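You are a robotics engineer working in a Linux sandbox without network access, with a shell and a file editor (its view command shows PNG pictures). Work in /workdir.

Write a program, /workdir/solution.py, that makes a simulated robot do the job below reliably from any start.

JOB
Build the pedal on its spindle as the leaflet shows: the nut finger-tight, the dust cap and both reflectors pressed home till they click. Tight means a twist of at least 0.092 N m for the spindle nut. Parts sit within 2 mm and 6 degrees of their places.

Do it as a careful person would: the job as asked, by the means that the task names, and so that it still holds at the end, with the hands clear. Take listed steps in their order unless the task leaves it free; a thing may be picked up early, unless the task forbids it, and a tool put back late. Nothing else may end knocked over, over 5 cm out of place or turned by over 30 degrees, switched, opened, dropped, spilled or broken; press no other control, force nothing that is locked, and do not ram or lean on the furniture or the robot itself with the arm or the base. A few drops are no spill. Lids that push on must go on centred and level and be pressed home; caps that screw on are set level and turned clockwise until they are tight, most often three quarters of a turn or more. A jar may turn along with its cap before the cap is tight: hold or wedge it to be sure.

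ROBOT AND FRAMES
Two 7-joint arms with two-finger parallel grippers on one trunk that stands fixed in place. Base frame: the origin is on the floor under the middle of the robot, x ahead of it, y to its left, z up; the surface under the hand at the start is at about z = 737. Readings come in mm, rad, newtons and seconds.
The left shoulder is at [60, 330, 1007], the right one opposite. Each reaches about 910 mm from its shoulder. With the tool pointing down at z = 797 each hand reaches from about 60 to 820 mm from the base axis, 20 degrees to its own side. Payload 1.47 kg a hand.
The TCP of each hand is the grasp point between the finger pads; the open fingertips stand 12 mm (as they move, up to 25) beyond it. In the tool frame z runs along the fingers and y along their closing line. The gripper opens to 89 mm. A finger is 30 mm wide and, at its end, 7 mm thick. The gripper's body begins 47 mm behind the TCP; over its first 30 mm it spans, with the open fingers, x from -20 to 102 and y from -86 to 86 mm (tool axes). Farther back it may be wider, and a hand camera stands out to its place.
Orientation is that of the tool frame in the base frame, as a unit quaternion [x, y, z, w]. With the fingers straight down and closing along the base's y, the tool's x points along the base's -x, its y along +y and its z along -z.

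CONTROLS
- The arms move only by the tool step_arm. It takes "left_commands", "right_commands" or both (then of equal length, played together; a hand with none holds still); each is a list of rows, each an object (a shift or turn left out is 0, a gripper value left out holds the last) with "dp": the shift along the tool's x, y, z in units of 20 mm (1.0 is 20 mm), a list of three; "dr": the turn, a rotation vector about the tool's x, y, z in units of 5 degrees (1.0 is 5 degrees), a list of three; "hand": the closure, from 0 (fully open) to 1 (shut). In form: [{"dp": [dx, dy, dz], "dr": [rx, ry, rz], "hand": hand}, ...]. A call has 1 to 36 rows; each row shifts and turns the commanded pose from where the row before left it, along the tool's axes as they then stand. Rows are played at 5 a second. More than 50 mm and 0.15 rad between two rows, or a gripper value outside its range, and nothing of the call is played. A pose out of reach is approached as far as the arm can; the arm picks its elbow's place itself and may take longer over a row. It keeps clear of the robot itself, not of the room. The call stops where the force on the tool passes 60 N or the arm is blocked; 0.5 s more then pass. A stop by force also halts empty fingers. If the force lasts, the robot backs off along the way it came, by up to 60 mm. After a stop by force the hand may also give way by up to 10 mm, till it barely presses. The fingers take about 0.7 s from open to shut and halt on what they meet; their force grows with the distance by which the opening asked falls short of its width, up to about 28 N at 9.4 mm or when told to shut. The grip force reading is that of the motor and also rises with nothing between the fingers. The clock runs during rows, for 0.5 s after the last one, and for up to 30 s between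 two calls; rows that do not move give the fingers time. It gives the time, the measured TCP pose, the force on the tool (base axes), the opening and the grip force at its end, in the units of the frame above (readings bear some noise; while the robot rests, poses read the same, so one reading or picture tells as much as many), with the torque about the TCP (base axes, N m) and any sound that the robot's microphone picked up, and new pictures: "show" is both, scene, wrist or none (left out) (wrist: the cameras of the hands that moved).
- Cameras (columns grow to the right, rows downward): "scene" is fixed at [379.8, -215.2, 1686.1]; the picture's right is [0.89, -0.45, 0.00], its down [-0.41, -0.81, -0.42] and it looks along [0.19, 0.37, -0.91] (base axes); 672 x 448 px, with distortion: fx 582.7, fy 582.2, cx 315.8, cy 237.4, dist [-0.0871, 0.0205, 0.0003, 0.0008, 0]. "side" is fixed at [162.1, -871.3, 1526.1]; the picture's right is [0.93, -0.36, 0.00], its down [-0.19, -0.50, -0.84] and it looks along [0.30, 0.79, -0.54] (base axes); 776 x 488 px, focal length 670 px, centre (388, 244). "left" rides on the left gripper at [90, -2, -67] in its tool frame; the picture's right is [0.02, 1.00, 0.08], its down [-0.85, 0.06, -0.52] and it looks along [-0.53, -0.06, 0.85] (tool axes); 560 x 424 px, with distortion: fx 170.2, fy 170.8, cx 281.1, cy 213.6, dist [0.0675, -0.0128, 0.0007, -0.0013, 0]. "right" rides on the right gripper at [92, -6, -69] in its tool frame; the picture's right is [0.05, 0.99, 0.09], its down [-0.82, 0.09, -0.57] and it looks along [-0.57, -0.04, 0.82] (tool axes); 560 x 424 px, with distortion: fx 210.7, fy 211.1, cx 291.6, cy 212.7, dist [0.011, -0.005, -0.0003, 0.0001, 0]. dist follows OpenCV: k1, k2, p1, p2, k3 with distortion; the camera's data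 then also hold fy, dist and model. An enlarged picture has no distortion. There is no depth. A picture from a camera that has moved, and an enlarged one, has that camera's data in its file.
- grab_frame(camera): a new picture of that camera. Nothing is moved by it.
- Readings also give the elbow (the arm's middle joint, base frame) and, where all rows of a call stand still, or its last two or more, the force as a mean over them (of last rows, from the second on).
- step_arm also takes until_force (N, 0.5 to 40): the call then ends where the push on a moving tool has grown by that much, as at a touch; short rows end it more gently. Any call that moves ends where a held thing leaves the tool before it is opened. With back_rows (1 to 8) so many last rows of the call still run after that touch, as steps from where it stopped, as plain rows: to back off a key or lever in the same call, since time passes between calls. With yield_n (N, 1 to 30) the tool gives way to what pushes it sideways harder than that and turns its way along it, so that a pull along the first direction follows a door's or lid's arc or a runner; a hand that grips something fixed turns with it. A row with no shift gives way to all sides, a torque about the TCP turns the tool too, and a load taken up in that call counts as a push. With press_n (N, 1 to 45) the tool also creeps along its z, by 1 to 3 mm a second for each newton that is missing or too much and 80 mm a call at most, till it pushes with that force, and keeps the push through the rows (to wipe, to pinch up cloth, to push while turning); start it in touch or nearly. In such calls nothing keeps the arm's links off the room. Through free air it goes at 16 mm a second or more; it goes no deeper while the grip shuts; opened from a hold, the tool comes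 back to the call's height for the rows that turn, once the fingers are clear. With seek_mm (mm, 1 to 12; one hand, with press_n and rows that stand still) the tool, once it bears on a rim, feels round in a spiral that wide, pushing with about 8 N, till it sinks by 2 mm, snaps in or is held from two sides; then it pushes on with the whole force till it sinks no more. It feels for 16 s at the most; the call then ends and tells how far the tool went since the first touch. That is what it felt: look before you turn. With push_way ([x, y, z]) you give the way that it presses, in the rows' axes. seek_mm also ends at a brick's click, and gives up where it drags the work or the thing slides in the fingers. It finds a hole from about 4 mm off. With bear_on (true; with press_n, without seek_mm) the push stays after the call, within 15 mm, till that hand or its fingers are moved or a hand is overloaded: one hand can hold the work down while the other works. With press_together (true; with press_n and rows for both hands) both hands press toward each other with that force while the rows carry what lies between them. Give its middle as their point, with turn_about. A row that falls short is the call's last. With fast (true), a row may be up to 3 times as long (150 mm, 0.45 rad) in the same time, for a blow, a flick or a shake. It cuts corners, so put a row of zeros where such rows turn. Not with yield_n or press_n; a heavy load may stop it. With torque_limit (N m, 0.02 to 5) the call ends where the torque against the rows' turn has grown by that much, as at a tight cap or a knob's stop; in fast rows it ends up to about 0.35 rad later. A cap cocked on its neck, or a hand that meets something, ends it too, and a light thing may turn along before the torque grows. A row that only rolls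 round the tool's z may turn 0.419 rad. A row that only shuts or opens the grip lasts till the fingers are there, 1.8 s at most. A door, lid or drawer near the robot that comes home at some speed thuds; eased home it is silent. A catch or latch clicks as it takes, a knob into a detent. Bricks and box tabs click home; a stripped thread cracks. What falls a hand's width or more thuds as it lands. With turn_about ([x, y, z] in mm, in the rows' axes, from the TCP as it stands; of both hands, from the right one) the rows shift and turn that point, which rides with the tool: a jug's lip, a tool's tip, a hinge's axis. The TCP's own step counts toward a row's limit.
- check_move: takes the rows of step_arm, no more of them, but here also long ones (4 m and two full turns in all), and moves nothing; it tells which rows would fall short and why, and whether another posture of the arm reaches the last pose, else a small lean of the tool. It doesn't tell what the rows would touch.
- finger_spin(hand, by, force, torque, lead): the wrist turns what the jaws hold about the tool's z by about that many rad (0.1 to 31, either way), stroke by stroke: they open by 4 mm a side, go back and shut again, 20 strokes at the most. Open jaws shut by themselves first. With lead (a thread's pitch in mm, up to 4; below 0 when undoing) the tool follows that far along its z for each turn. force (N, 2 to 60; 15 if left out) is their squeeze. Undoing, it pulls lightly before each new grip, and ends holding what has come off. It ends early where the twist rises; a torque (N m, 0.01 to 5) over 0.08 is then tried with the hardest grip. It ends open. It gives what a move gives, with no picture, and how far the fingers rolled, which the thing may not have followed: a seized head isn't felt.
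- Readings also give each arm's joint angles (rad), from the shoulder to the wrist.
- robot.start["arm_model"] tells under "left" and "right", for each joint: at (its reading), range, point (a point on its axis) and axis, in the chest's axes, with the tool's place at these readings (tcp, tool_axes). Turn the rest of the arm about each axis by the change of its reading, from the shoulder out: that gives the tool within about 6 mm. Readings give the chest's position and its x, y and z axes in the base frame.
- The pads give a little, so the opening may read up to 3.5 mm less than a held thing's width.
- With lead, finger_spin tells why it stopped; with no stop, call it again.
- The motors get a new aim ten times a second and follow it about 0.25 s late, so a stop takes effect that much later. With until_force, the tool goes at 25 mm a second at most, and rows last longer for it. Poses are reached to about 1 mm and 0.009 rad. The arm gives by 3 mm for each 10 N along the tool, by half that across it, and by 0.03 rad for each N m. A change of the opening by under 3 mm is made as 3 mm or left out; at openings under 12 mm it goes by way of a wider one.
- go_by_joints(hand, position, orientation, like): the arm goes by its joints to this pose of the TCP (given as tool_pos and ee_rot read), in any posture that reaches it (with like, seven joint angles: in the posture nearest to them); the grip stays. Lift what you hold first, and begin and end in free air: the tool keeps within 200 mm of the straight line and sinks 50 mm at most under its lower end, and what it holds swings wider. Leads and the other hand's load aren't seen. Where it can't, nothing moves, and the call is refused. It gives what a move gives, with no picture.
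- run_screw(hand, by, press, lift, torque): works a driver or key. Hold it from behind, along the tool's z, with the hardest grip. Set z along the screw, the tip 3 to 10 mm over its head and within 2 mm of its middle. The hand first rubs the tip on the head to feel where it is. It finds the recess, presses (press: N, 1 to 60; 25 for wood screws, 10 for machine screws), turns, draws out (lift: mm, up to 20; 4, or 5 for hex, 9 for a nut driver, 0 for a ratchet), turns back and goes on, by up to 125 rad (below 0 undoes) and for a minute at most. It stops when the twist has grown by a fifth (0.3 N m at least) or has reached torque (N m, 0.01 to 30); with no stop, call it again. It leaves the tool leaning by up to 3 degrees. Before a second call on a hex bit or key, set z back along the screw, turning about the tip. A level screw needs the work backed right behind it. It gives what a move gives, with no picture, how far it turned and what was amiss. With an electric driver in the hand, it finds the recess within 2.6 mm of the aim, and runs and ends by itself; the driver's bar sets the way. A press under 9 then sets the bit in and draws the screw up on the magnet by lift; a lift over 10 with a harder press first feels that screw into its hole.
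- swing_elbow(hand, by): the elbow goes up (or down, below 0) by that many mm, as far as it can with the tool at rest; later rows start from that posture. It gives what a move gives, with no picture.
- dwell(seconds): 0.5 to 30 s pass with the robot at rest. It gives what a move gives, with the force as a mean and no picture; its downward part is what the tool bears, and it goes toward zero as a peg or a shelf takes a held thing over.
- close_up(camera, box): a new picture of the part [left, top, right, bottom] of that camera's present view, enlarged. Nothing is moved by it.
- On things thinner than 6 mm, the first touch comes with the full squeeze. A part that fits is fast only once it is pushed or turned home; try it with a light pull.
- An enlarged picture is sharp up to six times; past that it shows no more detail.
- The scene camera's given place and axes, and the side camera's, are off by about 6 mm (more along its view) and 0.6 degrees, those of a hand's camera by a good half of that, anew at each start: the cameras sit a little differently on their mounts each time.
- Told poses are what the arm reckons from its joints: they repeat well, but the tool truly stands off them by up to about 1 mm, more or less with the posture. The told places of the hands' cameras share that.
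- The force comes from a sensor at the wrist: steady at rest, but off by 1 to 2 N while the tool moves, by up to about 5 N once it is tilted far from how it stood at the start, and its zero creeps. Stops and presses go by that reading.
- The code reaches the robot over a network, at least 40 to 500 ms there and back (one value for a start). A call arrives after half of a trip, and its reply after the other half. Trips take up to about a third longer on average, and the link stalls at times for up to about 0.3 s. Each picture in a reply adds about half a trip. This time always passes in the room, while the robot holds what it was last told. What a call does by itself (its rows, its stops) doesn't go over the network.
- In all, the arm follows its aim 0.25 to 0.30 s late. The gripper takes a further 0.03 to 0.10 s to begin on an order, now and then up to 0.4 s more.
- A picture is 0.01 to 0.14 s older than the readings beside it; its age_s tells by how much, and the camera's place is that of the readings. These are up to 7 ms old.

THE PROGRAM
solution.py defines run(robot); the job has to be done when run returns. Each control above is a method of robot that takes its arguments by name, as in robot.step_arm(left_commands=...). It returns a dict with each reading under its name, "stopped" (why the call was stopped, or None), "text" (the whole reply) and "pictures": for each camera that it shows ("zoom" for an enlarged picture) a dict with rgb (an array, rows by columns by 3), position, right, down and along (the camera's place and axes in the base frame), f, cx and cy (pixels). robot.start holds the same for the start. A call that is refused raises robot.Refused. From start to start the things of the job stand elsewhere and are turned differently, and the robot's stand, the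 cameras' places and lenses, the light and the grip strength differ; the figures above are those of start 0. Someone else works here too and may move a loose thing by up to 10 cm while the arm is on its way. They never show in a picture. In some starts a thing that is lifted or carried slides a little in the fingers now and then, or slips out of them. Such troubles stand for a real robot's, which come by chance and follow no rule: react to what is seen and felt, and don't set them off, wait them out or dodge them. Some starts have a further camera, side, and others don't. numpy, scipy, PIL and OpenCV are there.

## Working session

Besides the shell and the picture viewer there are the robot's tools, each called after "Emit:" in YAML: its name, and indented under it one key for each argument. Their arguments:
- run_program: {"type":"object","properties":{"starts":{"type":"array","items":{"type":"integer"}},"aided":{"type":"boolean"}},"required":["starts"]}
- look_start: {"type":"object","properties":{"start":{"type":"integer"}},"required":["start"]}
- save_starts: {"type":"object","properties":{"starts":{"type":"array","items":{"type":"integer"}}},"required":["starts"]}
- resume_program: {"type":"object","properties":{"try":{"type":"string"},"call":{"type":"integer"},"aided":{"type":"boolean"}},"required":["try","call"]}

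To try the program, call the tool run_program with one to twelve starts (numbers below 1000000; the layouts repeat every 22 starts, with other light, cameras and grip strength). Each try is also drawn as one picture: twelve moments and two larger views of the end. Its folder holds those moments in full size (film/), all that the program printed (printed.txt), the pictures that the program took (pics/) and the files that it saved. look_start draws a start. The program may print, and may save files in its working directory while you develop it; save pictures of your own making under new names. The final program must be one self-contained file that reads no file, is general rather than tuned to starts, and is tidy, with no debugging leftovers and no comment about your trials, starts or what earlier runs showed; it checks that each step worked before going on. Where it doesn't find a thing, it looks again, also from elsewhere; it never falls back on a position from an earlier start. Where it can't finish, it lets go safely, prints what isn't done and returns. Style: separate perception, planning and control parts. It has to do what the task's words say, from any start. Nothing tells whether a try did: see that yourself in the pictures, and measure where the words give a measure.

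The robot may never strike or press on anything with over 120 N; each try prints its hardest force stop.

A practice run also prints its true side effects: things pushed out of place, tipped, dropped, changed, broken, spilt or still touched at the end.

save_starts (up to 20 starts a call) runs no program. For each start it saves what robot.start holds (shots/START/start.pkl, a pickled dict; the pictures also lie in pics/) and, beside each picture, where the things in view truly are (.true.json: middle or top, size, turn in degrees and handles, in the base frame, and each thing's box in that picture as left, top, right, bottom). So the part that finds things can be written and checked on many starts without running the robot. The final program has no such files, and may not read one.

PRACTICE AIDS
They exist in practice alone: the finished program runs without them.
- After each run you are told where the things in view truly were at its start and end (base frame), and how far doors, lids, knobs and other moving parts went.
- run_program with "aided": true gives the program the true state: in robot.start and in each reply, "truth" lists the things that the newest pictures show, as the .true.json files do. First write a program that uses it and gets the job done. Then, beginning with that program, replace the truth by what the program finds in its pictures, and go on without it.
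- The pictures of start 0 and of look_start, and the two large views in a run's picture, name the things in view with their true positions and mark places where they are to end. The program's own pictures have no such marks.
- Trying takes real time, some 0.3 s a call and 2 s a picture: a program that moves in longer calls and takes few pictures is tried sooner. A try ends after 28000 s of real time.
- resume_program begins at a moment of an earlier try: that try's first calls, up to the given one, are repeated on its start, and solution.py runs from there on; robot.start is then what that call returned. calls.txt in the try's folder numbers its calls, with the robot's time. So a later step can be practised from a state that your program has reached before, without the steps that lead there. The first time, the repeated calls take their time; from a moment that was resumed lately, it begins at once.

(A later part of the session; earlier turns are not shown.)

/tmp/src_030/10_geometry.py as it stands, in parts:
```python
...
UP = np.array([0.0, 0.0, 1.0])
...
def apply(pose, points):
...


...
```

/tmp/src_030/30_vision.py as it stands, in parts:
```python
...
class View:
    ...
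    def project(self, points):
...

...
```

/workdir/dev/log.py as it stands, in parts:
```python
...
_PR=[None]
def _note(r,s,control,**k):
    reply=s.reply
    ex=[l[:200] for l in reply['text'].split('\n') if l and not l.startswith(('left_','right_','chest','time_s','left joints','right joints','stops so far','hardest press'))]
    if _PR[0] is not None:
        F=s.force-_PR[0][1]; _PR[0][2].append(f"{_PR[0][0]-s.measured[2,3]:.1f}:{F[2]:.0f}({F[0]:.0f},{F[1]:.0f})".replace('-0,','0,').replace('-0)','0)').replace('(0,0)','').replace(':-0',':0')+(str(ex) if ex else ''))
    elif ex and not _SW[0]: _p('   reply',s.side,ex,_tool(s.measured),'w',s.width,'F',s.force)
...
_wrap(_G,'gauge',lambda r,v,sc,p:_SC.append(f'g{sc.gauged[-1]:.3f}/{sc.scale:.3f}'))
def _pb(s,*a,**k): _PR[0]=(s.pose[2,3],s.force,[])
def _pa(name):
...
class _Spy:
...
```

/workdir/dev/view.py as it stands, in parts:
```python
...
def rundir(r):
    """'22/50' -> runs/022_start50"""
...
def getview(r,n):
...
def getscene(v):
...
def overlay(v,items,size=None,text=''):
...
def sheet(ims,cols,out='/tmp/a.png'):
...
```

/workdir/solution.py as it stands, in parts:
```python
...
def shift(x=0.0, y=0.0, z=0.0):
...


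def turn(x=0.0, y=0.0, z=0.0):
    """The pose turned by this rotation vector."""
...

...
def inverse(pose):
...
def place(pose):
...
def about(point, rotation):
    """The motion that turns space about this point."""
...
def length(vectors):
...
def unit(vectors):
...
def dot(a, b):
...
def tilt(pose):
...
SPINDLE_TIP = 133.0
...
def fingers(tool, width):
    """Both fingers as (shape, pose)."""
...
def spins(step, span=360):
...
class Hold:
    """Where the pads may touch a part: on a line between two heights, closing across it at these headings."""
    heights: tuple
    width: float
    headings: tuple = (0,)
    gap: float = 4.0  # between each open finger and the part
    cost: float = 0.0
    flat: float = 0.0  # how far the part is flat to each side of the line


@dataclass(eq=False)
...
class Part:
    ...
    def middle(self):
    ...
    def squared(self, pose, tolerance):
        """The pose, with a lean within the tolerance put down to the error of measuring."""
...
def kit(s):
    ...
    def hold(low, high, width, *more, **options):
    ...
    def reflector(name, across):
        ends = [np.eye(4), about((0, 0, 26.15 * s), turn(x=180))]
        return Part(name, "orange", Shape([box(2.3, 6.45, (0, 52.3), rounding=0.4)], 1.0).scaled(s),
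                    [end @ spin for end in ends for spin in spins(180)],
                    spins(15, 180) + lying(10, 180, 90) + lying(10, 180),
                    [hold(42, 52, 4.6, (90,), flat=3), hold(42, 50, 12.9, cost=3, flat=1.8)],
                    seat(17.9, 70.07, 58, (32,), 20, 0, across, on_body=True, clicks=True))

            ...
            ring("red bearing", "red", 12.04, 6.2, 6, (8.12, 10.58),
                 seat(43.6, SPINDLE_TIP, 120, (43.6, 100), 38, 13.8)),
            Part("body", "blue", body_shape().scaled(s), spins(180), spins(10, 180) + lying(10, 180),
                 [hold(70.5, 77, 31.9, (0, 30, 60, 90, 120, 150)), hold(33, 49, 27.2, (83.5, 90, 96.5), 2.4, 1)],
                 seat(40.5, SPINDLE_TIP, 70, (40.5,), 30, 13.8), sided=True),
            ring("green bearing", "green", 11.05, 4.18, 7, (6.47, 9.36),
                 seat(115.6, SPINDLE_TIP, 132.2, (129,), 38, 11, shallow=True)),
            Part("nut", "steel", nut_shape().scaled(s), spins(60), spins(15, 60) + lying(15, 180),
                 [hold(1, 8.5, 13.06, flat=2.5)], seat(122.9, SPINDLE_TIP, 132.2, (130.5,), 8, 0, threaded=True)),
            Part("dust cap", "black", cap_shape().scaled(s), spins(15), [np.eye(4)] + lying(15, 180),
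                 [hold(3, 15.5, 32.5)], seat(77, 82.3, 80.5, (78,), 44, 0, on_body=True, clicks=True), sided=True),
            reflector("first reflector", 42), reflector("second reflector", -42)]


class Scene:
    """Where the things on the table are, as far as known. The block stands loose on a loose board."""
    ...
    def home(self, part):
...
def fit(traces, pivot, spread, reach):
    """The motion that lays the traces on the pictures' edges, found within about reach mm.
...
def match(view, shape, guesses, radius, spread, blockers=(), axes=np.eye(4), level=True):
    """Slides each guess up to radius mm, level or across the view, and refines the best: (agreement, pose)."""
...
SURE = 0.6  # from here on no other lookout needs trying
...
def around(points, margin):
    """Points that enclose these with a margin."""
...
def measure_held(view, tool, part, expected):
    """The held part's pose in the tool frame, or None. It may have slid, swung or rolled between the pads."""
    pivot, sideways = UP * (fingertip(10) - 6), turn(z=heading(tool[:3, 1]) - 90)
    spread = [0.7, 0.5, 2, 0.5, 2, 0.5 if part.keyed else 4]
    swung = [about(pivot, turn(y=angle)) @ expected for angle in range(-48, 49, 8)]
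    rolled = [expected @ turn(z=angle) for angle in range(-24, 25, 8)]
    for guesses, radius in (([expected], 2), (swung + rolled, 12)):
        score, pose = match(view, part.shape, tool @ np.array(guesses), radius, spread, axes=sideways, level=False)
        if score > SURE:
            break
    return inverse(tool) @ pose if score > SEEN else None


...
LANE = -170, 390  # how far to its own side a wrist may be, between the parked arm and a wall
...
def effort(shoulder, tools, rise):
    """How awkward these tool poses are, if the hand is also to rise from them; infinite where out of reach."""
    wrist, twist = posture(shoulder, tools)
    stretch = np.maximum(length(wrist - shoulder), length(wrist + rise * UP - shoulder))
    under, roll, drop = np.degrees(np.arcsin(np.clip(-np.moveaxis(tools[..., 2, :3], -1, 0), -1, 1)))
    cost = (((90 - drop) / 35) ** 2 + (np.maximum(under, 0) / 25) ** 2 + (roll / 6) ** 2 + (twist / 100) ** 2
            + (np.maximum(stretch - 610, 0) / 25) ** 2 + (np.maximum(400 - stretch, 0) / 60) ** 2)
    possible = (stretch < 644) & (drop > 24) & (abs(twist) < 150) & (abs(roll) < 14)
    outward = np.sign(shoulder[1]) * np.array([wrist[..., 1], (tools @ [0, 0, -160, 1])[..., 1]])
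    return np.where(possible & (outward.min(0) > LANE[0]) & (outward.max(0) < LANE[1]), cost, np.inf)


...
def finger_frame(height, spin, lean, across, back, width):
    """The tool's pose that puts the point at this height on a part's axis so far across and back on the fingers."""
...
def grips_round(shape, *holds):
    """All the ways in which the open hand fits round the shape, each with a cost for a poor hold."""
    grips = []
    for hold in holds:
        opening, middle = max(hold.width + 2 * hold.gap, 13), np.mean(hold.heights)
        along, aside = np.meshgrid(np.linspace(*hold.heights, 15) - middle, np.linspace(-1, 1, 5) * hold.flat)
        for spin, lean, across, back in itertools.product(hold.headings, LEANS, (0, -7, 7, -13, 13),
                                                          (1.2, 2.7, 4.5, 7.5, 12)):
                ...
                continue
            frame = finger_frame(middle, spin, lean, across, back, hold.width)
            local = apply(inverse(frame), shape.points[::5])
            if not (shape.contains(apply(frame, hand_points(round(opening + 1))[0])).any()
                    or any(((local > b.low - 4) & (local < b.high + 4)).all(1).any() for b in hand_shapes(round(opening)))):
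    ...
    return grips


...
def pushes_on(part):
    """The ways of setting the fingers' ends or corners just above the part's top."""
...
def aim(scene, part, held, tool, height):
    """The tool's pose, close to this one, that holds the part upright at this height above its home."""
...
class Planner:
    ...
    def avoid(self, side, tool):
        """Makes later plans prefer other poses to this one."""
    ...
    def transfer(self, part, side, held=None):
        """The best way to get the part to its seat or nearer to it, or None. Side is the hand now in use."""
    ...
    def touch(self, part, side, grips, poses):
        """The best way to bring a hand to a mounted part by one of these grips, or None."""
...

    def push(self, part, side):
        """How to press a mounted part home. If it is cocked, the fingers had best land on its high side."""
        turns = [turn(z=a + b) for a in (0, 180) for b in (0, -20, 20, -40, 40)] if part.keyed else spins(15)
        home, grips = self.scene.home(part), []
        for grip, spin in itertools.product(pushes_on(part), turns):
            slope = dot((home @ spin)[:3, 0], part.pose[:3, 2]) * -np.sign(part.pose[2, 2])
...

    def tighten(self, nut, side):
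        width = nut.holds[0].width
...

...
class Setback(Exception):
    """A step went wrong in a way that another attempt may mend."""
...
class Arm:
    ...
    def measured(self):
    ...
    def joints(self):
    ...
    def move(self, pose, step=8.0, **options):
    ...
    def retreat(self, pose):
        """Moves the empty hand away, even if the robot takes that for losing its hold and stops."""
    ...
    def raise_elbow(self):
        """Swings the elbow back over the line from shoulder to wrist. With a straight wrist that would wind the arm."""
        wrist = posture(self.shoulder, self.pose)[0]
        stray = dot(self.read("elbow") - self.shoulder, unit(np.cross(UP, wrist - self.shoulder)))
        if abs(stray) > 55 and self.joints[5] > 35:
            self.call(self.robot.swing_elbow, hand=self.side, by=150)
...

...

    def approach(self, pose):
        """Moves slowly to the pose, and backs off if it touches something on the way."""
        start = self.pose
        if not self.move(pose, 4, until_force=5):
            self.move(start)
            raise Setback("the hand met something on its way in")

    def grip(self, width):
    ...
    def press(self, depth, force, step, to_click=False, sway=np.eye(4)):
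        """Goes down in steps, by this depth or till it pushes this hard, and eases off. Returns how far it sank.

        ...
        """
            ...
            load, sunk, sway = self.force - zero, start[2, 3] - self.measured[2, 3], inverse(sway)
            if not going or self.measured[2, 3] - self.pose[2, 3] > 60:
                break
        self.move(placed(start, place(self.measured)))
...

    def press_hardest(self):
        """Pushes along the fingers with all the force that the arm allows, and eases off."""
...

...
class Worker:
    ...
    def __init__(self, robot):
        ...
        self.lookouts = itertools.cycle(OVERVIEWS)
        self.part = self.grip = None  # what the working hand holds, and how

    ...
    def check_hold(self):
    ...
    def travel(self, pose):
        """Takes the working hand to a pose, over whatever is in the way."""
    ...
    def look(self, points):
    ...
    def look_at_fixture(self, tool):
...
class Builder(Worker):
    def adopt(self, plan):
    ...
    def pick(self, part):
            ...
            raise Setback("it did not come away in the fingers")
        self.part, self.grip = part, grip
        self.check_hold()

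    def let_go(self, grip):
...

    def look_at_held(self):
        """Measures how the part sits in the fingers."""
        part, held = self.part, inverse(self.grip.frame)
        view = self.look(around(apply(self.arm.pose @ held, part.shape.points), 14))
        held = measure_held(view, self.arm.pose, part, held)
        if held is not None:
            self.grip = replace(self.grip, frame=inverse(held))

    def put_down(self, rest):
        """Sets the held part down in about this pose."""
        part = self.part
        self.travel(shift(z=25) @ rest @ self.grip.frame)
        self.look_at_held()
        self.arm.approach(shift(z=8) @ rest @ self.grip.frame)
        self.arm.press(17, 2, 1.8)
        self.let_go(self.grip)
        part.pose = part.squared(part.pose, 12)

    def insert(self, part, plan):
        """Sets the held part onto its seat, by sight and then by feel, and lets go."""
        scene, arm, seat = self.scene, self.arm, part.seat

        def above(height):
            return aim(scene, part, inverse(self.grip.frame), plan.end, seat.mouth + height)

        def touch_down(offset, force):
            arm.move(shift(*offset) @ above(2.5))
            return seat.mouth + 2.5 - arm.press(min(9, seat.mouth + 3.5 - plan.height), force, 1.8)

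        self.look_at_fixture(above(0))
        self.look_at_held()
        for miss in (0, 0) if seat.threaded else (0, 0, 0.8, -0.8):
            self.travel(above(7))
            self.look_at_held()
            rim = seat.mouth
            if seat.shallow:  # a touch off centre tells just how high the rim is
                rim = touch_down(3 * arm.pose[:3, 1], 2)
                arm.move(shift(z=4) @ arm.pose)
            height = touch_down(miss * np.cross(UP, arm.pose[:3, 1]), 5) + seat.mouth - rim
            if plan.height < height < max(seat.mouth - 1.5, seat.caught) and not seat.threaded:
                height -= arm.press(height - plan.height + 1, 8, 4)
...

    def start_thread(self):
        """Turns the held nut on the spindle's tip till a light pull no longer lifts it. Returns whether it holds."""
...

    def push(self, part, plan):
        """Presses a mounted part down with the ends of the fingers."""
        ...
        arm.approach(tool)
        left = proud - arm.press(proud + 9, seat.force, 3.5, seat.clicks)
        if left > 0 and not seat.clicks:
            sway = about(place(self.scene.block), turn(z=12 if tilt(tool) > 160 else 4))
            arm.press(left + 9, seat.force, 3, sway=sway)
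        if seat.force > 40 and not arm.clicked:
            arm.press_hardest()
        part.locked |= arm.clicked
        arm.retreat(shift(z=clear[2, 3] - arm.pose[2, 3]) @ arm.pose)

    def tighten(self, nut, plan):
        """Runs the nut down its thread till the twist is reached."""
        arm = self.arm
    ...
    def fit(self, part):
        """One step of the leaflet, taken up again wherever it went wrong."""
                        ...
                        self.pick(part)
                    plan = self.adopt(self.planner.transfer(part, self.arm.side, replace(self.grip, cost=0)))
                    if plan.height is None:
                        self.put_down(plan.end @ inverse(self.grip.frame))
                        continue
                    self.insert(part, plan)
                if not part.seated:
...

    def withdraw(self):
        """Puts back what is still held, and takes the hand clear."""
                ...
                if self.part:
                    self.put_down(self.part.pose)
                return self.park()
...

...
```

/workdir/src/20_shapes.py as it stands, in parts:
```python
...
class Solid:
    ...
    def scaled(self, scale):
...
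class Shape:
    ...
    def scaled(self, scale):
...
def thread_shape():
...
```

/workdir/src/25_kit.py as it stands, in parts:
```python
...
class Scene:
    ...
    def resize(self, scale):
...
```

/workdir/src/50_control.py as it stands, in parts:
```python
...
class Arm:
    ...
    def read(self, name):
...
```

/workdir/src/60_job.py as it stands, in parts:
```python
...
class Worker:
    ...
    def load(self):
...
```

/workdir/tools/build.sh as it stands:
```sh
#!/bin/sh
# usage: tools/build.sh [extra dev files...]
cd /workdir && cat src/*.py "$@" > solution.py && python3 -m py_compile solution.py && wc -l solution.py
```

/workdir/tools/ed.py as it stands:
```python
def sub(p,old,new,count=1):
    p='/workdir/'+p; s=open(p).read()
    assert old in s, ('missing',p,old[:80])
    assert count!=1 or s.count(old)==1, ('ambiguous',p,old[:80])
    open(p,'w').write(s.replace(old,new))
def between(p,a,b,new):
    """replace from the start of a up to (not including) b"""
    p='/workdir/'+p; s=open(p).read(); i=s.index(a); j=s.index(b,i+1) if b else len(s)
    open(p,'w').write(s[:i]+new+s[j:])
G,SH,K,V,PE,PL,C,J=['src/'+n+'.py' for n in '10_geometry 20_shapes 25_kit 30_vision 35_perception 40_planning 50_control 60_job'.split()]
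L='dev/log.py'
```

```bash
cd /workdir && grep -n "THREAD =" -B2 -A2 src/20_shapes.py; grep -E "held|fixture|mounted" runs/032_start3/log.txt | awk -F'/' '{split($3,a,"]"); if (a[1]>685 && a[1]<745 || a[1]>825 && a[1]<870) print}' | sed -E 's/ +/ /g' | cut -c1-220; cat dev/view.py | head -50
```

```text
6-PEGS = np.array([(-55, -145), (-55, 145), (15, 145)], float)
7-SPINDLE_TIP = 133.0
8:THREAD = [(4, 123.9), (4, 131.94), (2.95, SPINDLE_TIP), (0, SPINDLE_TIP)]
9-
10-
[868/101/688] fixture True [621.52 -67.15 746.91] yaw 8.4 tilt 0.0 body [0. 0. 0.] yaw 88.0 tilt 0.0 v71:0.57 v72:0.74 =0.73 t0.3 v71:0.41 v72:0.77 =0.76 t0.1 g0.929/0.931
[871/101/688] held d(tool) [ 0.01 -0.03 0.07] rot [-0.05 -0.02 0.21] v73:0.62
[874/101/694] held d(tool) [ 0.17 -0.01 -0.13] rot [0.03 0.02 0.08] v74:0.66
[893/101/703] held d(tool) [ 0.15 -0.01 -0.1 ] rot [0.04 0.15 0. ] v75:0.69
[915/104/716] fixture True [620.6 -66.47 746.75] yaw 8.3 tilt 0.0 body [-0. 0. 0.] yaw 87.5 tilt 0.0 v76:0.77 v77:0.76 =0.76 t0.2 v76:0.74 v77:0.74 =0.77 t0.1 g0.932/0.931
[917/104/716] held d(tool) [-0.1 0.02 -0.02] rot [-0.01 -0.33 -0.13] v78:0.72
[919/104/721] held d(tool) [ 0.03 0. -0.01] rot [-0.01 0.04 -0.08] v79:0.67
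[935/105/729] held d(tool) [ 0.05 0. -0.03] rot [ 0.03 -0.12 -0.07] v80:0.73
[957/108/741] fixture True [620.18 -65.46 746.57] yaw 8.4 tilt 0.0 body [ 0. -0. 0.] yaw 88.3 tilt 0.0 v81:0.82 v82:0.74 =0.75 t0.3 v81:0.80 v82:0.72 =0.74 t0.2 g0.932/0.931
[960/108/741] held d(tool) [-0.23 -0. 0.05] rot [ 0.22 0.02 -0.28] v83:0.52 v83:0.52
[1097/118/830] fixture True [616.5 -62.56 747.14] yaw 8.6 tilt 0.0 body [0. 0. 0.] yaw 88.0 tilt 0.0 v96:0.82 v97:0.77 =0.78 t0.2 v96:0.75 v97:0.80 =0.74 t0.3 g0.930/0.931
[1099/118/830] held d(tool) [-0.14 0.03 0.14] rot [-0.05 0.07 0.21] v98:0.68
[1103/119/836] held d(tool) [-0.05 0.02 0.07] rot [-0.08 0.12 -0.05] v99:0.64
[1127/119/847] is_held_down True 0.0:-6(1,-1) 0.0:-5(-1,0) w 12.1
[1138/121/858] fixture True [616.47 -62.23 747.45] yaw 8.5 tilt 0.0 body [-0. 0. 0.] yaw 88.1 tilt 0.0 v100:0.84 v101:0.63 =0.75 t0.1 v100:0.76 v101:0.68 =0.70 t0.1 g0.924/0.931
[1138/122/858] mounted nut True [ 0.12 -0.51 8.3 ] yaw 16.4 tilt 1.1 high 7 v100:0.71 v101:0.64 =0.48 t1.1 
import sys,glob,pickle,time,os
os.environ['OMP_NUM_THREADS']='1'
exec(''.join(open(f).read() for f in sorted(glob.glob('/workdir/src/*.py'))))
from PIL import Image
np.set_printoptions(precision=2,suppress=True,linewidth=200)
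def rundir(r):
    """'22/50' -> runs/022_start50"""
    a,b=r.split('/'); return glob.glob(f'/workdir/runs/{int(a):03d}_*start{b}')[0]
def getview(r,n):
    d=pickle.load(open(f'{rundir(r)}/v{n:03d}.pkl','rb'))
    rgb=cv2.imdecode(d['jpg'],1); tool=d['tool']
    bl=fingers(tool,d['width'])+[(s,tool) for s in hand_shapes(round(d['width']))[:5]]
    v=View(dict(rgb=rgb,f=d['f'],cx=d['c'][0]+.5,cy=d['c'][1]+.5),d['pose'],bl); v.n=n; v.d=d; v.tool=tool
    return v
def getscene(v):
    s=v.d['scene']; sc=Scene(s['block'],s['scale']); sc.leaflet=s['leaflet']
    for p,(pose,m) in zip(sc.parts,s['parts']): p.pose=pose; p.mounted=m
    return sc
def overlay(v,items,size=None,text=''):
    im=v.rgb.astype(np.uint8).copy()
    for sh,pose in items:
        for p in Trace(v,sh,pose).drawn()[1]: cv2.circle(im,tuple(np.round(p*16).astype(int)),14,(0,255,0),-1,cv2.LINE_AA,4)
    if size: im=cv2.resize(im,(size,size*3//4),interpolation=cv2.INTER_AREA)
    cv2.putText(im,f'v{v.n} {text}',(4,14),0,.45,(255,255,0),1,cv2.LINE_AA)
    return im
def sheet(ims,cols,out='/tmp/a.png'):
    ims=list(ims)
    while len(ims)%cols: ims.append(ims[0]*0)
    Image.fromarray(np.vstack([np.hstack(ims[i:i+cols]) for i in range(0,len(ims),cols)])).save(out)
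def P(p): return 'None' if p is None else f"{place(p)} yaw {heading(p[:3,0]):.1f} tilt {tilt(p):.1f}"
if __name__=='__main__':
    # view.py cols width run/start:n,n,n ...   (negative n: no overlay)
    cols,size=int(sys.argv[1]),int(sys.argv[2]); ims=[]
    for a in sys.argv[3:]:
        r,ns=a.split(':'); F=pickle.load(open(rundir(r)+'/fits.pkl','rb'))
        for n in map(int,ns.split(',')):
            v=getview(r,abs(n)); items=[]; t=''
            if n>0 and v.d['scene']:
                sc=getscene(v); S={p.name:p.shape for p in sc.parts}; S['block']=sc.block_shape
                for k,(pose,s) in F.get(n,{}).items(): items.append((S[k],pose)); t+=f' {k[:6]} {s:.2f}'
            ims.append(overlay(v,items,size,t))
    sheet(ims,cols)
```

```bash
cd /workdir && cat > /tmp/n1.py <<'E'
exec(open('/workdir/dev/view.py').read().split("if __name__")[0])
ims=[]
for r,ns in (('32/3',(74,75,79,80,84,99)),):
    F=pickle.load(open(rundir(r)+'/fits.pkl','rb'))
    for n in ns:
        v=getview(r,n); sc=getscene(v); nut=sc.parts[4]
        th=thread_shape().scaled(sc.scale)
        items=[(th,sc.block)]+[(nut.shape,p) for k,(p,s) in F.get(n,{}).items() if k=='nut']
        im=overlay(v,items); c=v.project(apply(sc.block,UP*136*sc.scale)).astype(int)
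        x0=np.clip(c[0]-100,0,im.shape[1]-200); y0=np.clip(c[1]-100,0,im.shape[0]-200)
        ims.append(cv2.resize(im[y0:y0+200,x0:x0+200],(420,420),interpolation=cv2.INTER_CUBIC))
sheet(ims,3)
E
python3 /tmp/n1.py
```

```text
(no output)
```

View /tmp/a.png

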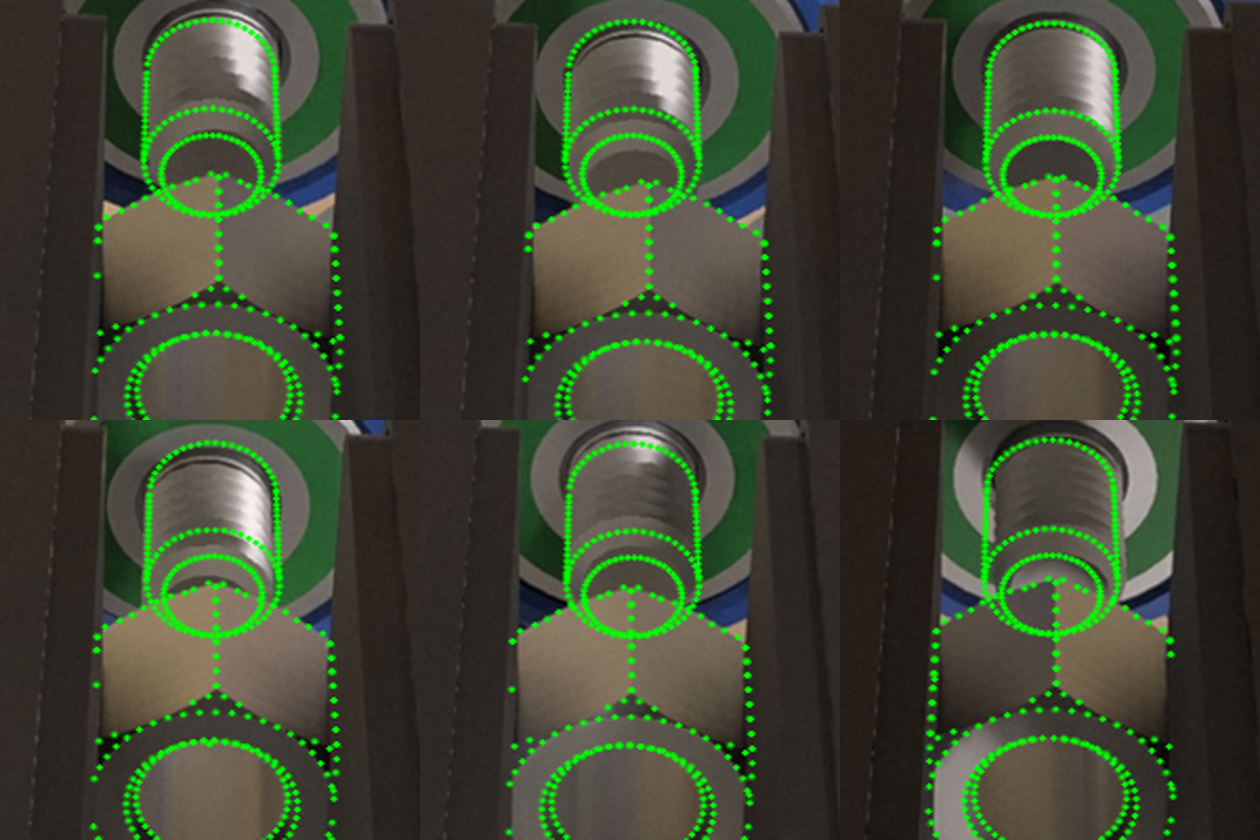

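```bash
cd /workdir && grep -E "held|loose dust" runs/032_start4/log.txt | tail -4 | sed -E 's/ +/ /g' | cut -c1-200; python3 dev/view.py 3 420 32/4:86,87,88,-88,89,-89; nproc; cat src/30_vision.py | sed -n '/^def agreement/,$p'
```

```text
[1178/131/939] loose dust cap False [638.08 143.18 756.81] [638.08 143.18 746.8 ] yaw -0.1 tilt 0.0 table 735.3 v78:0.16 v79:0.14 =-0.01 t0.5 v78:0.14 v79:0.14 =0.04 t177.1 
[1212/138/980] loose dust cap True [639.62 205.99 742.54] [639.62 205.99 752.55] yaw 16.7 tilt 180.0 table 732.5 v86:0.86 v87:0.93 =0.85 t177.3 v86:0.85 v87:0.85 =0.83 t0.2 
[1240/145/1006] held d(tool) [-2.14 -0.11 0.67] rot [-0.55 22.17 -1.59] v88:0.57 v88:0.57
[1304/172/1047] held d(tool) [-0.07 0.14 0.09] rot [-0.61 -0.2 0.52] v89:0.75
2
def agreement(view, shape, pose, blockers=()):
    """How well the picture shows the shape in just this pose, from about 0 to 1."""
    shrink = max(1, round(0.3 / view.grain(apply(pose, shape.middle))))
    return Trace(view, shape, pose, blockers).best_shift(shrink, 0)[0]


def refine(views, shape, pose, spread, reach, blockers=(), axes=np.eye(4)):
    """The pose that fits these views best, starting from one that is nearly right."""
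    for now in (reach, min(reach, 0.6)):
        pivot = placed(axes, apply(pose, shape.middle))
        pose = fit([Trace(view, shape, pose, blockers) for view in views], pivot, spread, now) @ pose
    return pose


def match(view, shape, guesses, radius, spread, blockers=(), axes=np.eye(4), level=True):
    """Slides each guess up to radius mm, level or across the view, and refines the best: (agreement, pose)."""
    found = []
    for guess in guesses:
        middle = apply(guess, shape.middle)
        grain = view.grain(middle)
        shrink = max(1, round(np.clip(shape.radius / 32, 0.45, 5) / grain))
        score, offset = Trace(view, shape, guess, blockers).best_shift(shrink, radius / grain)
        target = view.cast(view.project(middle) + offset, middle, UP if level else unit(middle - view.eye))
        found.append((score, shift(*target - middle) @ guess, 2.2 * shrink * grain))
    poses = [refine([view], shape, pose, spread, reach, blockers, axes)
             for _, pose, reach in sorted(found, key=lambda entry: -entry[0])[:3]]
    return best_of((agreement(view, shape, pose, blockers), pose) for pose in poses)


def camera_error(sightings):
    """The motion that takes a hand camera from its told pose to its true one, in the tool frame.

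    Each sighting is a view in the tool frame and the pose of a finger that it shows.
    """
    rows, wanted = [], []
    for view, pose in sightings:
        trace = Trace(view, finger_shape(), pose)
        middle = trace.points.mean(0)
        grain = view.grain(middle)
        _, offset = trace.best_shift(max(1, round(0.8 / grain)), 11 / grain)
        seen = view.cast(view.project(middle) + offset, middle, unit(middle - view.eye))
        rows.append(np.eye(3) - np.outer(*[unit(seen - view.eye)] * 2))
        wanted.append(rows[-1] @ (seen - middle))
    motion = shift(*np.linalg.lstsq(np.vstack(rows), np.concatenate(wanted), rcond=None)[0])
    for reach in (2.0, 0.6):
        traces = [Trace(view, finger_shape(), motion @ pose) for view, pose in sightings]
        motion = fit(traces, traces[0].view.pose, [4, 4, 4, 0.2, 0.2, 0.2], reach) @ motion
    return min(agreement(view, finger_shape(), motion @ pose) for view, pose in sightings), inverse(motion)
```

View /tmp/a.png

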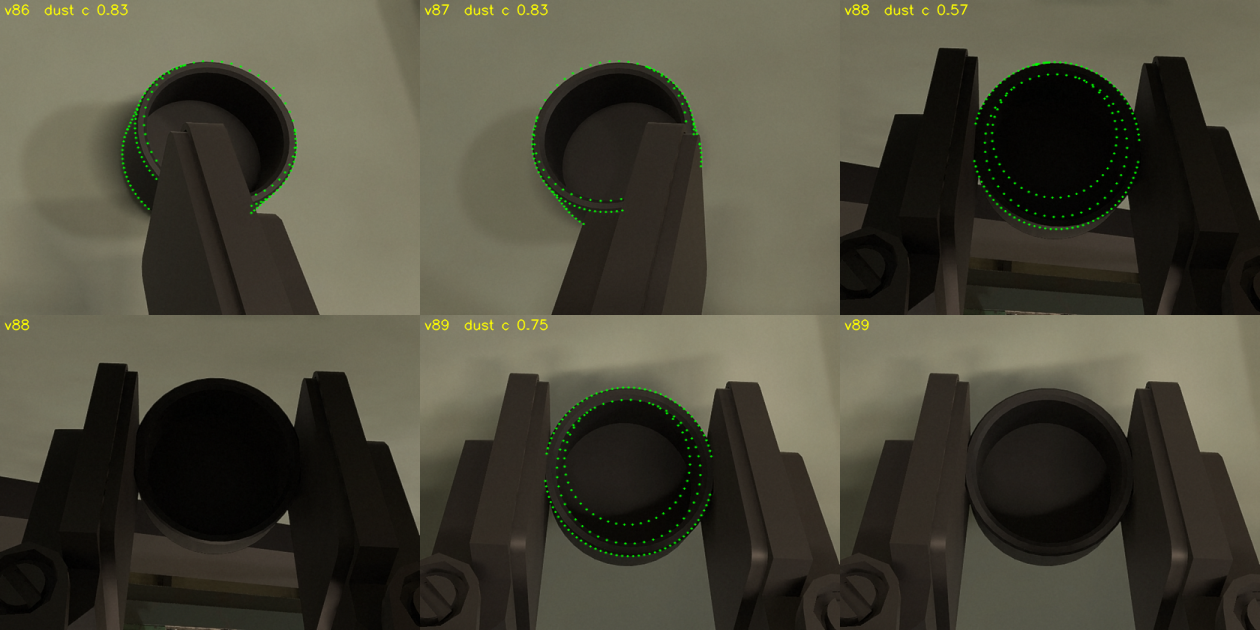

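```bash
cd /workdir && grep -l -E "transfer (seal|red).* h 5[0-9]" runs/*/log.txt | while read f; do echo $f $(grep -E "transfer (seal|red)[^[]*w [0-9]+ end.* h 5[0-9]" $f | sed -E 's/.*transfer (seal|red).*/\1/'); done; ls runs/032_start4 | grep -v pkl; grep -c thud runs/03*/log.txt | grep -v ":0"; sed -n '/^class Trace/,/^def fit/p' src/30_vision.py
```

```text
runs/023_start52/log.txt seal
runs/025_start45/log.txt seal red
runs/025_start63/log.txt red
runs/030_start3/log.txt seal red
runs/030_start45/log.txt seal
runs/030_start63/log.txt red
runs/032_start11/log.txt seal
runs/032_start3/log.txt seal red
runs/032_start4/log.txt seal red
runs/032_start5/log.txt seal red
runs/032_start6/log.txt seal
runs/032_start7/log.txt seal
runs/032_start9/log.txt seal red
calls.txt
film
film.png
log.txt
pics
printed.txt
solution.py
runs/032_start4/log.txt:1
runs/032_start6/log.txt:1
class Trace:
    """The edges that a shape in a given pose should show in one view."""

    def __init__(self, view, shape, pose, blockers=()):
        points, tangents, contour = shape.outline(apply(inverse(pose), view.eye))
        points = apply(pose, points)
        seen = unblocked(view, points, blockers)
        self.view, self.points, self.tangents = view, points[seen], tangents[seen] @ pose[:3, :3].T
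        foreshortening = length(np.cross(unit(self.tangents), unit(self.points - view.eye)))
        self.weights = np.where(contour[seen], 1.0, 0.5) * foreshortening

    def drawn(self, motion=np.eye(4)):
        """The moved points, their pixels and the edges' normals in the picture."""
        points = apply(motion, self.points)
        pixels = self.view.project(points)
        along = self.view.project(apply(motion, self.points + 0.1 * self.tangents)) - pixels
        return points, pixels, unit(along[:, ::-1] * [1, -1])

    def best_shift(self, shrink, reach):
        """How well the edges agree with the picture (up to 1) at the best shift within reach, in pixels."""
        if len(self.points) < 8:
            return 0.0, np.zeros(2)
        some = np.linspace(0, len(self.points) - 1, min(len(self.points), 200)).astype(int)
        _, pixels, normals = self.drawn()
        cols, rows = ((pixels[some] + 0.5) / shrink).astype(int).T
        steps = int(np.ceil(reach / shrink))
        field = np.pad(self.view.edge_field(shrink), (steps, steps + 1))
        windows = np.lib.stride_tricks.sliding_window_view(field, (2 * steps + 1,) * 2)[rows, cols]
        expected = self.weights[some] * (normals[some] @ [1, -1j]) ** 2 / self.weights[some].sum()
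        scores = np.einsum("i,ijk->jk", expected.astype(np.complex64), windows).real
        row, col = np.unravel_index(scores.argmax(), scores.shape)
        return float(scores[row, col]), (np.array([col, row]) - steps) * shrink

    def gaps(self, motion, reach):
        """For each moved point: itself, the way across its edge, the mm to the picture's edge, and a weight."""
        points, pixels, normals = self.drawn(motion)
        grain = self.view.grain(points)
        step, ticks = max(reach / np.median(grain) / 8, 0.35), np.arange(-9, 10)
        image = cv2.GaussianBlur(self.view.rgb, (0, 0), max(0.6, 0.7 * step))
        line = pixels[:, None] + step * ticks[:, None] * normals[:, None]
        colours = sum(sample(image, line + side * normals[:, None, ::-1] * [1, -1]) for side in (-2, 0, 2)) / 3
        slope = length(colours[:, 2:] - colours[:, :-2]) / (2 * step)
        before, here, after = slope[:, :-2], slope[:, 1:-1], slope[:, 2:]
        peaks = here * ((here >= after) & (here > before))
        best = np.arange(len(points)), np.argmax(np.sqrt(peaks) * np.exp(-0.5 * (ticks[2:-2] / 6) ** 2), 1)
        between = 0.5 * (before - after)[best] / np.minimum((before - 2 * here + after)[best], -1e-6)
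        gaps = (ticks[2:-2][best[1]] + np.clip(between, -0.5, 0.5)) * step * grain
        strength = (peaks[best] * max(1.0, step)) ** 2
        weights = self.weights * strength / (strength + 9) / (1 + (gaps / (2.8 * step * grain)) ** 2) ** 2
        across = normals @ self.view.pose[:3, :2].T
        across -= np.outer(dot(normals, pixels - self.view.centre) / self.view.focal, self.view.pose[:3, 2])
        return points, across, gaps, weights / (0.025 + 1.6 * grain ** 2)


def fit(traces, pivot, spread, reach):
```

```bash
cd /workdir && rm -rf /tmp/src_032 && cp -r src /tmp/src_032 && cat > /tmp/e.py <<'E'
import sys; sys.path.insert(0,'tools')
from ed import *
# kit
sub(K,'''    flat: float = 0.0  # how far the part is flat to each side of the line
''','''    flat: float = 0.0  # how far the part is flat to each side of the line
    frame: np.ndarray = None  # whose z axis is the line, if not the part's own
''')
sub(K,'''[hold(42, 52, 4.6, (90,), flat=3), hold(42, 50, 12.9, cost=3, flat=1.8)],
                    seat(17.9, 70.07, 58, (32,), 20, 0,''','''[hold(42, 52, 4.6, (90,), flat=3), hold(42, 50, 12.9, cost=3, flat=1.8),
                     hold(-1.8, 1.8, 52.3, cost=5, flat=5, frame=shift(z=26.15 * s) @ turn(y=90) @ turn(z=90))],
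                    seat(17.9, 70.07, 58, (32,), 40, 0,''')
sub(K,'''[hold(1, 8.5, 13.06, flat=2.5)], seat(122.9, SPINDLE_TIP, 132.2, (130.5,), 8, 0, threaded=True)),''',
'''[hold(1, 8.5, 13.06, flat=2.5), hold(1, 8.5, 14.6, (90,), cost=9)],
                 seat(122.9, SPINDLE_TIP, 134.5, (130.5,), 8, 0, threaded=True)),''')
sub(PL,'''            frame = finger_frame(middle, spin, lean, across, back, hold.width)
''','''            frame = finger_frame(middle, spin, lean, across, back, hold.width)
            frame = frame if hold.frame is None else hold.frame @ frame
''')
between(PL,'''    def push(self, part, side):''','''    def tighten(self, nut, side):''','''    def push(self, part, side):
        turns = [turn(z=a + b) for a in (0, 180) for b in (0, -20, 20, -40, 40)] if part.keyed else spins(15)
        return self.touch(part, side, pushes_on(part), [self.scene.home(part) @ spin for spin in turns])

''')
sub(PL,'''    possible = (stretch < 644)''','''    if shoulder[1] > 0:  # a hand that leans while it reaches across swings its elbow toward the wall
        cost += ((90 - drop) / 30) ** 2 * np.clip((130 - tools[..., 1, 3]) / 80, 0, 3)
    possible = (stretch < 644)''')
# control
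sub(C,'''        if abs(stray) > 55 and self.joints[5] > 35:''','''        if abs(stray) > 55 and (self.joints[5] > 35 or self.read("elbow")[1] > LANE[1] + 15):''')
sub(C,'''        """Swings the elbow back over the line from shoulder to wrist. With a straight wrist that would wind the arm."""''',
'''        """Swings the elbow back over the line from shoulder to wrist.

        With a straight wrist that may wind the arm, so then it is done only to keep off the wall.
        """''')
between(C,'''    def approach(self, pose):''','''            self.move(start)
            raise''','''    def approach(self, pose):
        """Moves slowly to the pose, or to a touch just short of it. From an earlier touch it backs off."""
        start = self.pose
        if not self.move(pose, 4, until_force=5) and length(place(pose) - place(self.pose)) > 3.5:
''')
sub(C,'''            if not going or self.measured[2, 3] - self.pose[2, 3] > 60:
                break''','''            skid = length(self.measured[:2, 3] - start[:2, 3])
            if not going or skid > 4 or self.measured[2, 3] - self.pose[2, 3] > 60:
                break''')
sub(C,'''    def press_hardest(self):''','''    def rock(self, start, depth, force):
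        """Walks a ring that sticks on down its shaft, by pressing on its near and its far side in turn."""
        way, sunk = unit(start[:3, 2] * [1, 1, 0]), start[2, 3] - self.pose[2, 3]
        for count, offset in enumerate([-3.5, 2] * 8):
            self.retreat(shift(z=4) @ self.pose)
            self.retreat(shift(*offset * way + (4 - sunk) * UP) @ start)
            gain = self.press(depth - sunk + 4, force, 3.5) - 4
            sunk += gain
            if count and gain < 0.6:
                return

    def press_hardest(self):''')
# perception
sub(PE,'''    for guesses, radius in (([expected], 2), (swung + rolled, 12)):
        score, pose = match(view, part.shape, tool @ np.array(guesses), radius, spread, axes=sideways, level=False)
        if score > SURE:
            break
''','''    score, pose = match(view, part.shape, [tool @ expected], 2.5, spread, axes=sideways, level=False)
    if score < SURE:
        moved = match(view, part.shape, tool @ np.array(swung + rolled), 12, spread, axes=sideways, level=False)
        score, pose = moved if moved[0] > score + 0.1 else (score, pose)
''')
# job
between(J,'''    def look_at_held(self):''','''    def start_thread(self):''','''    def look_at_held(self):
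        """Measures how the part sits in the fingers."""
        part, expected = self.part, inverse(self.grip.frame)
        view = self.look(around(apply(self.arm.pose @ expected, part.shape.points), 14))
        held = measure_held(view, self.arm.pose, part, expected)
        if held is not None:
            self.grip = replace(self.grip, frame=inverse(held))
            if tilt(self.grip.frame @ expected) > 7:
                raise Setback("it has turned in the fingers")

    def put_down(self, tool):
        """Lowers the held part till it touches, at about this pose of the tool, and lets go."""
        part = self.part
        self.travel(shift(z=20) @ tool)
        self.arm.press(30, 2, 1.8)
        self.check_hold()
        self.let_go(self.grip)
        part.pose = part.squared(part.pose, 12)

    def set_aside(self, plan):
        """Puts the held part down where it can be gripped anew."""
        rest = plan.end @ inverse(self.grip.frame)
        self.travel(shift(z=30) @ plan.end)
        self.look_at_held()
        self.put_down(rest @ self.grip.frame)

    def above_seat(self, plan, height):
        """The tool's pose that holds the part this high above where it meets its seat."""
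        return aim(self.scene, self.part, inverse(self.grip.frame), plan.end, self.part.seat.mouth + height)

    def touch_down(self, plan, offset, force):
        """Lowers the held part a little way onto its seat. Returns how high above its home it then is."""
        top = self.part.seat.mouth + 2.5
        self.arm.move(shift(*offset) @ self.above_seat(plan, 2.5))
        return top - self.arm.press(min(9, top + 1 - plan.height), force, 1.8)

    def slide_on(self, plan, offset, inward):
        """Feels the held part onto its seat, from this far off the middle. Returns whether it has caught."""
        arm, seat = self.arm, self.part.seat
        rim = seat.mouth
        if seat.shallow:  # a touch off centre tells just how high the rim is
            rim = self.touch_down(plan, 3 * arm.pose[:3, 1], 2)
            arm.move(shift(z=4) @ arm.pose)
        height = self.touch_down(plan, offset, 5) + seat.mouth - rim
        if seat.threaded:
            return height < seat.caught and self.start_thread()
        for _ in range(3):
            if self.part.keyed and height > seat.mouth - 5:  # the slot's lips are lower than its back
                arm.move(shift(*1.1 * inward) @ arm.pose)
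                height -= arm.press(6, 4, 1.8)
        if plan.height < height < max(seat.mouth - 1.5, seat.caught):
            height -= arm.press(height - plan.height + 1, 8, 4)
        return height < seat.caught

    def insert(self, part, plan):
        """Sets the held part onto its seat, by sight and then by feel, and lets go."""
        scene, arm = self.scene, self.arm
        self.look_at_fixture(self.above_seat(plan, 0))
        self.look_at_held()
        inward = -np.sign(part.seat.home[0, 3]) * scene.home(part)[:3, 0]
        unsure = np.cross(UP, inward if part.keyed else arm.pose[:3, 1])
        for aside, outward in ((0, 0), (0, 1.4), (0.8, 1.4), (-0.8, 1.4)):
            self.travel(self.above_seat(plan, 7))
            self.look_at_held()
            caught = self.slide_on(plan, aside * unsure - outward * inward, inward)
            self.check_hold()
            if caught:
                self.let_go(self.grip)
                part.mounted, part.locked = True, part.seat.clicks and arm.clicked
                return
            arm.move(self.above_seat(plan, 7))
        self.planner.avoid(arm.side, plan.end)
        raise Setback("it did not go on")

''')
between(J,'''        left = proud - arm.press(proud + 9''','''        part.locked |= arm.clicked''','''        left = proud - arm.press(proud + 9, seat.force, 3.5, seat.clicks)
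        if seat.clicks:
            if not arm.clicked:
                arm.press_hardest()
        elif left > -1 and tilt(tool) < 160:
            arm.rock(tool, proud + 9, seat.force)
        elif left > 0:
            arm.press(left + 9, seat.force, 3, sway=about(place(self.scene.block), turn(z=12)))
        if arm.width > seat.opening + 4:  # the fingers have slipped round the part
            arm.grip(arm.width + 10)
''')
sub(J,'''        self.part, self.grip = part, grip
''','''        self.part, self.grip, self.source = part, grip, tool
''')
sub(J,'''        self.part = self.grip = None  # what the working hand holds, and how''','''        self.part = self.grip = self.source = None  # what the working hand holds, how, and where it took it''')
sub(J,'''                    plan = self.adopt(self.planner.transfer(part, self.arm.side, replace(self.grip, cost=0)))
                    if plan.height is None:
                        self.put_down(plan.end @ inverse(self.grip.frame))
                        continue
''','''                    plan = self.planner.transfer(part, self.arm.side, replace(self.grip, cost=0))
                    if plan is None:
                        self.put_down(self.source)
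                        continue
                    if plan.height is None:
                        self.set_aside(plan)
                        continue
''')
sub(J,'''self.put_down(self.part.pose)''','''self.put_down(self.source)''')
sub(L,'''f"{_PR[0][0]-s.measured[2,3]:.1f}:{F[2]:.0f}({F[0]:.0f},{F[1]:.0f})"''','''(f"{_PR[0][0]-s.measured[2,3]:.1f}:{F[2]:.0f}({F[0]:.0f},{F[1]:.0f})"+(lambda d:f">{d:.1f}" if abs(d)>=1.5 else "")(dot(place(s.measured)-place(_PR[0][3]),np.cross(UP,_PR[0][3][:3,1]))))''')
sub(L,'''_PR[0]=(s.pose[2,3],s.force,[])''','''_PR[0]=(s.pose[2,3],s.force,[],s.pose)''')
E
python3 /tmp/e.py && cat > tools/state.py <<'E'
"""tools/state.py run/start view seated_count [side]: writes dev/_state.py, which restores the scene as it was at that view"""
import sys
exec(open('/workdir/dev/view.py').read().split("if __name__")[0])
r,n,k=sys.argv[1],int(sys.argv[2]),int(sys.argv[3]); mounts={}
for i in range(1,len(glob.glob(rundir(r)+'/v*.pkl'))+1):
    d=pickle.load(open(f'{rundir(r)}/v{i:03d}.pkl','rb')); mounts[d['side']]=(inverse(d['tool'])@d['pose']).tolist()
    if i==n: s=d['scene']; side=d['side']
l=lambda p:None if p is None else p.tolist()
open('/workdir/dev/_state.py','w').write(f'''
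def _restore(robot):
    b=Builder(robot); A=lambda p:None if p is None else np.array(p)
    b.scene=sc=Scene(A({l(s['block'])}),{s['scale']}); sc.leaflet=A({l(s['leaflet'])}); sc.board=A({l(s.get('board',s['block']))})
    for i,(p,(pose,m)) in enumerate(zip(sc.parts,{[(l(p),m) for p,m in s['parts']]})):
        p.pose=A(pose); p.mounted=m; p.seated=p.locked=i<{k}
    for side,m in {mounts}.items(): b.cameras[side].mount=A(m); b.cameras[side].calibrated=True
    b.planner=Planner(sc,{{side:arm.shoulder for side,arm in b.arms.items()}}); b.arm=b.arms[{side!r}]
    return b
def run(robot):
    b=_restore(_Spy(robot))
    try:
        for p in b.scene.parts[{k}:{sys.argv[4] if len(sys.argv)>4 else 8}]: b.fit(p); print(p.name,'fitted')
    except Setback as e: print('stopped',e)
    b.withdraw()
''')
E
grep -n -E " (139|140|141)\.[0-9] s" runs/032_start11/calls.txt; python3 tools/state.py 32/11 25 0 2 && tools/build.sh dev/log.py dev/_state.py && python3 -m pyflakes solution.py 2>/dev/null | head
```

```text
89:89 140.0 s step_arm
90:90 140.3 s close_up
2201 solution.py
```

Emit:
resume_program:
  try: "032_start11"
  call: 90

```text
start 11: the program ran to its end; ended at 478 s after 244 calls; force stops 0; side effects: none; picture: runs/033_start11/film.png
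truly, at the start (base frame, mm): pedal seal middle [508.0, -100.0, 769.0], turned 90.0 degrees; red sealed bearing middle [600.0, 169.0, 770.0], turned 83.0 degrees; pedal body middle [696.0, -64.0, 799.0], turned 113.0 degrees; green sealed bearing middle [664.0, 147.0, 770.0], turned 63.0 degrees; spindle nut middle [766.0, 86.0, 763.0], turned 81.0 degrees; dust cap middle [488.0, 128.0, 758.0], turned 150.0 degrees; pedal reflector middle [653.0, -119.0, 784.0], turned 70.0 degrees; pedal reflector middle [641.0, -142.0, 784.0], turned 81.0 degrees; spindle block middle [604.0, 18.0, 824.0], turned -109.0 degrees; pedal board middle [632.0, 8.0, 760.0], turned -109.0 degrees
truly, at the end (base frame, mm): pedal seal middle [606.0, 19.0, 800.0], turned 138.0 degrees; red sealed bearing middle [606.0, 19.0, 805.0], turned 68.0 degrees; pedal body middle [697.0, -63.0, 799.0], turned 113.0 degrees; green sealed bearing middle [665.0, 148.0, 770.0], turned 63.0 degrees; spindle nut middle [767.0, 87.0, 763.0], turned 81.0 degrees; dust cap middle [488.0, 128.0, 758.0], turned 150.0 degrees; pedal reflector middle [655.0, -118.0, 784.0], turned 70.0 degrees; pedal reflector middle [642.0, -141.0, 784.0], turned 81.0 degrees
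seal fitted
red bearing fitted
```

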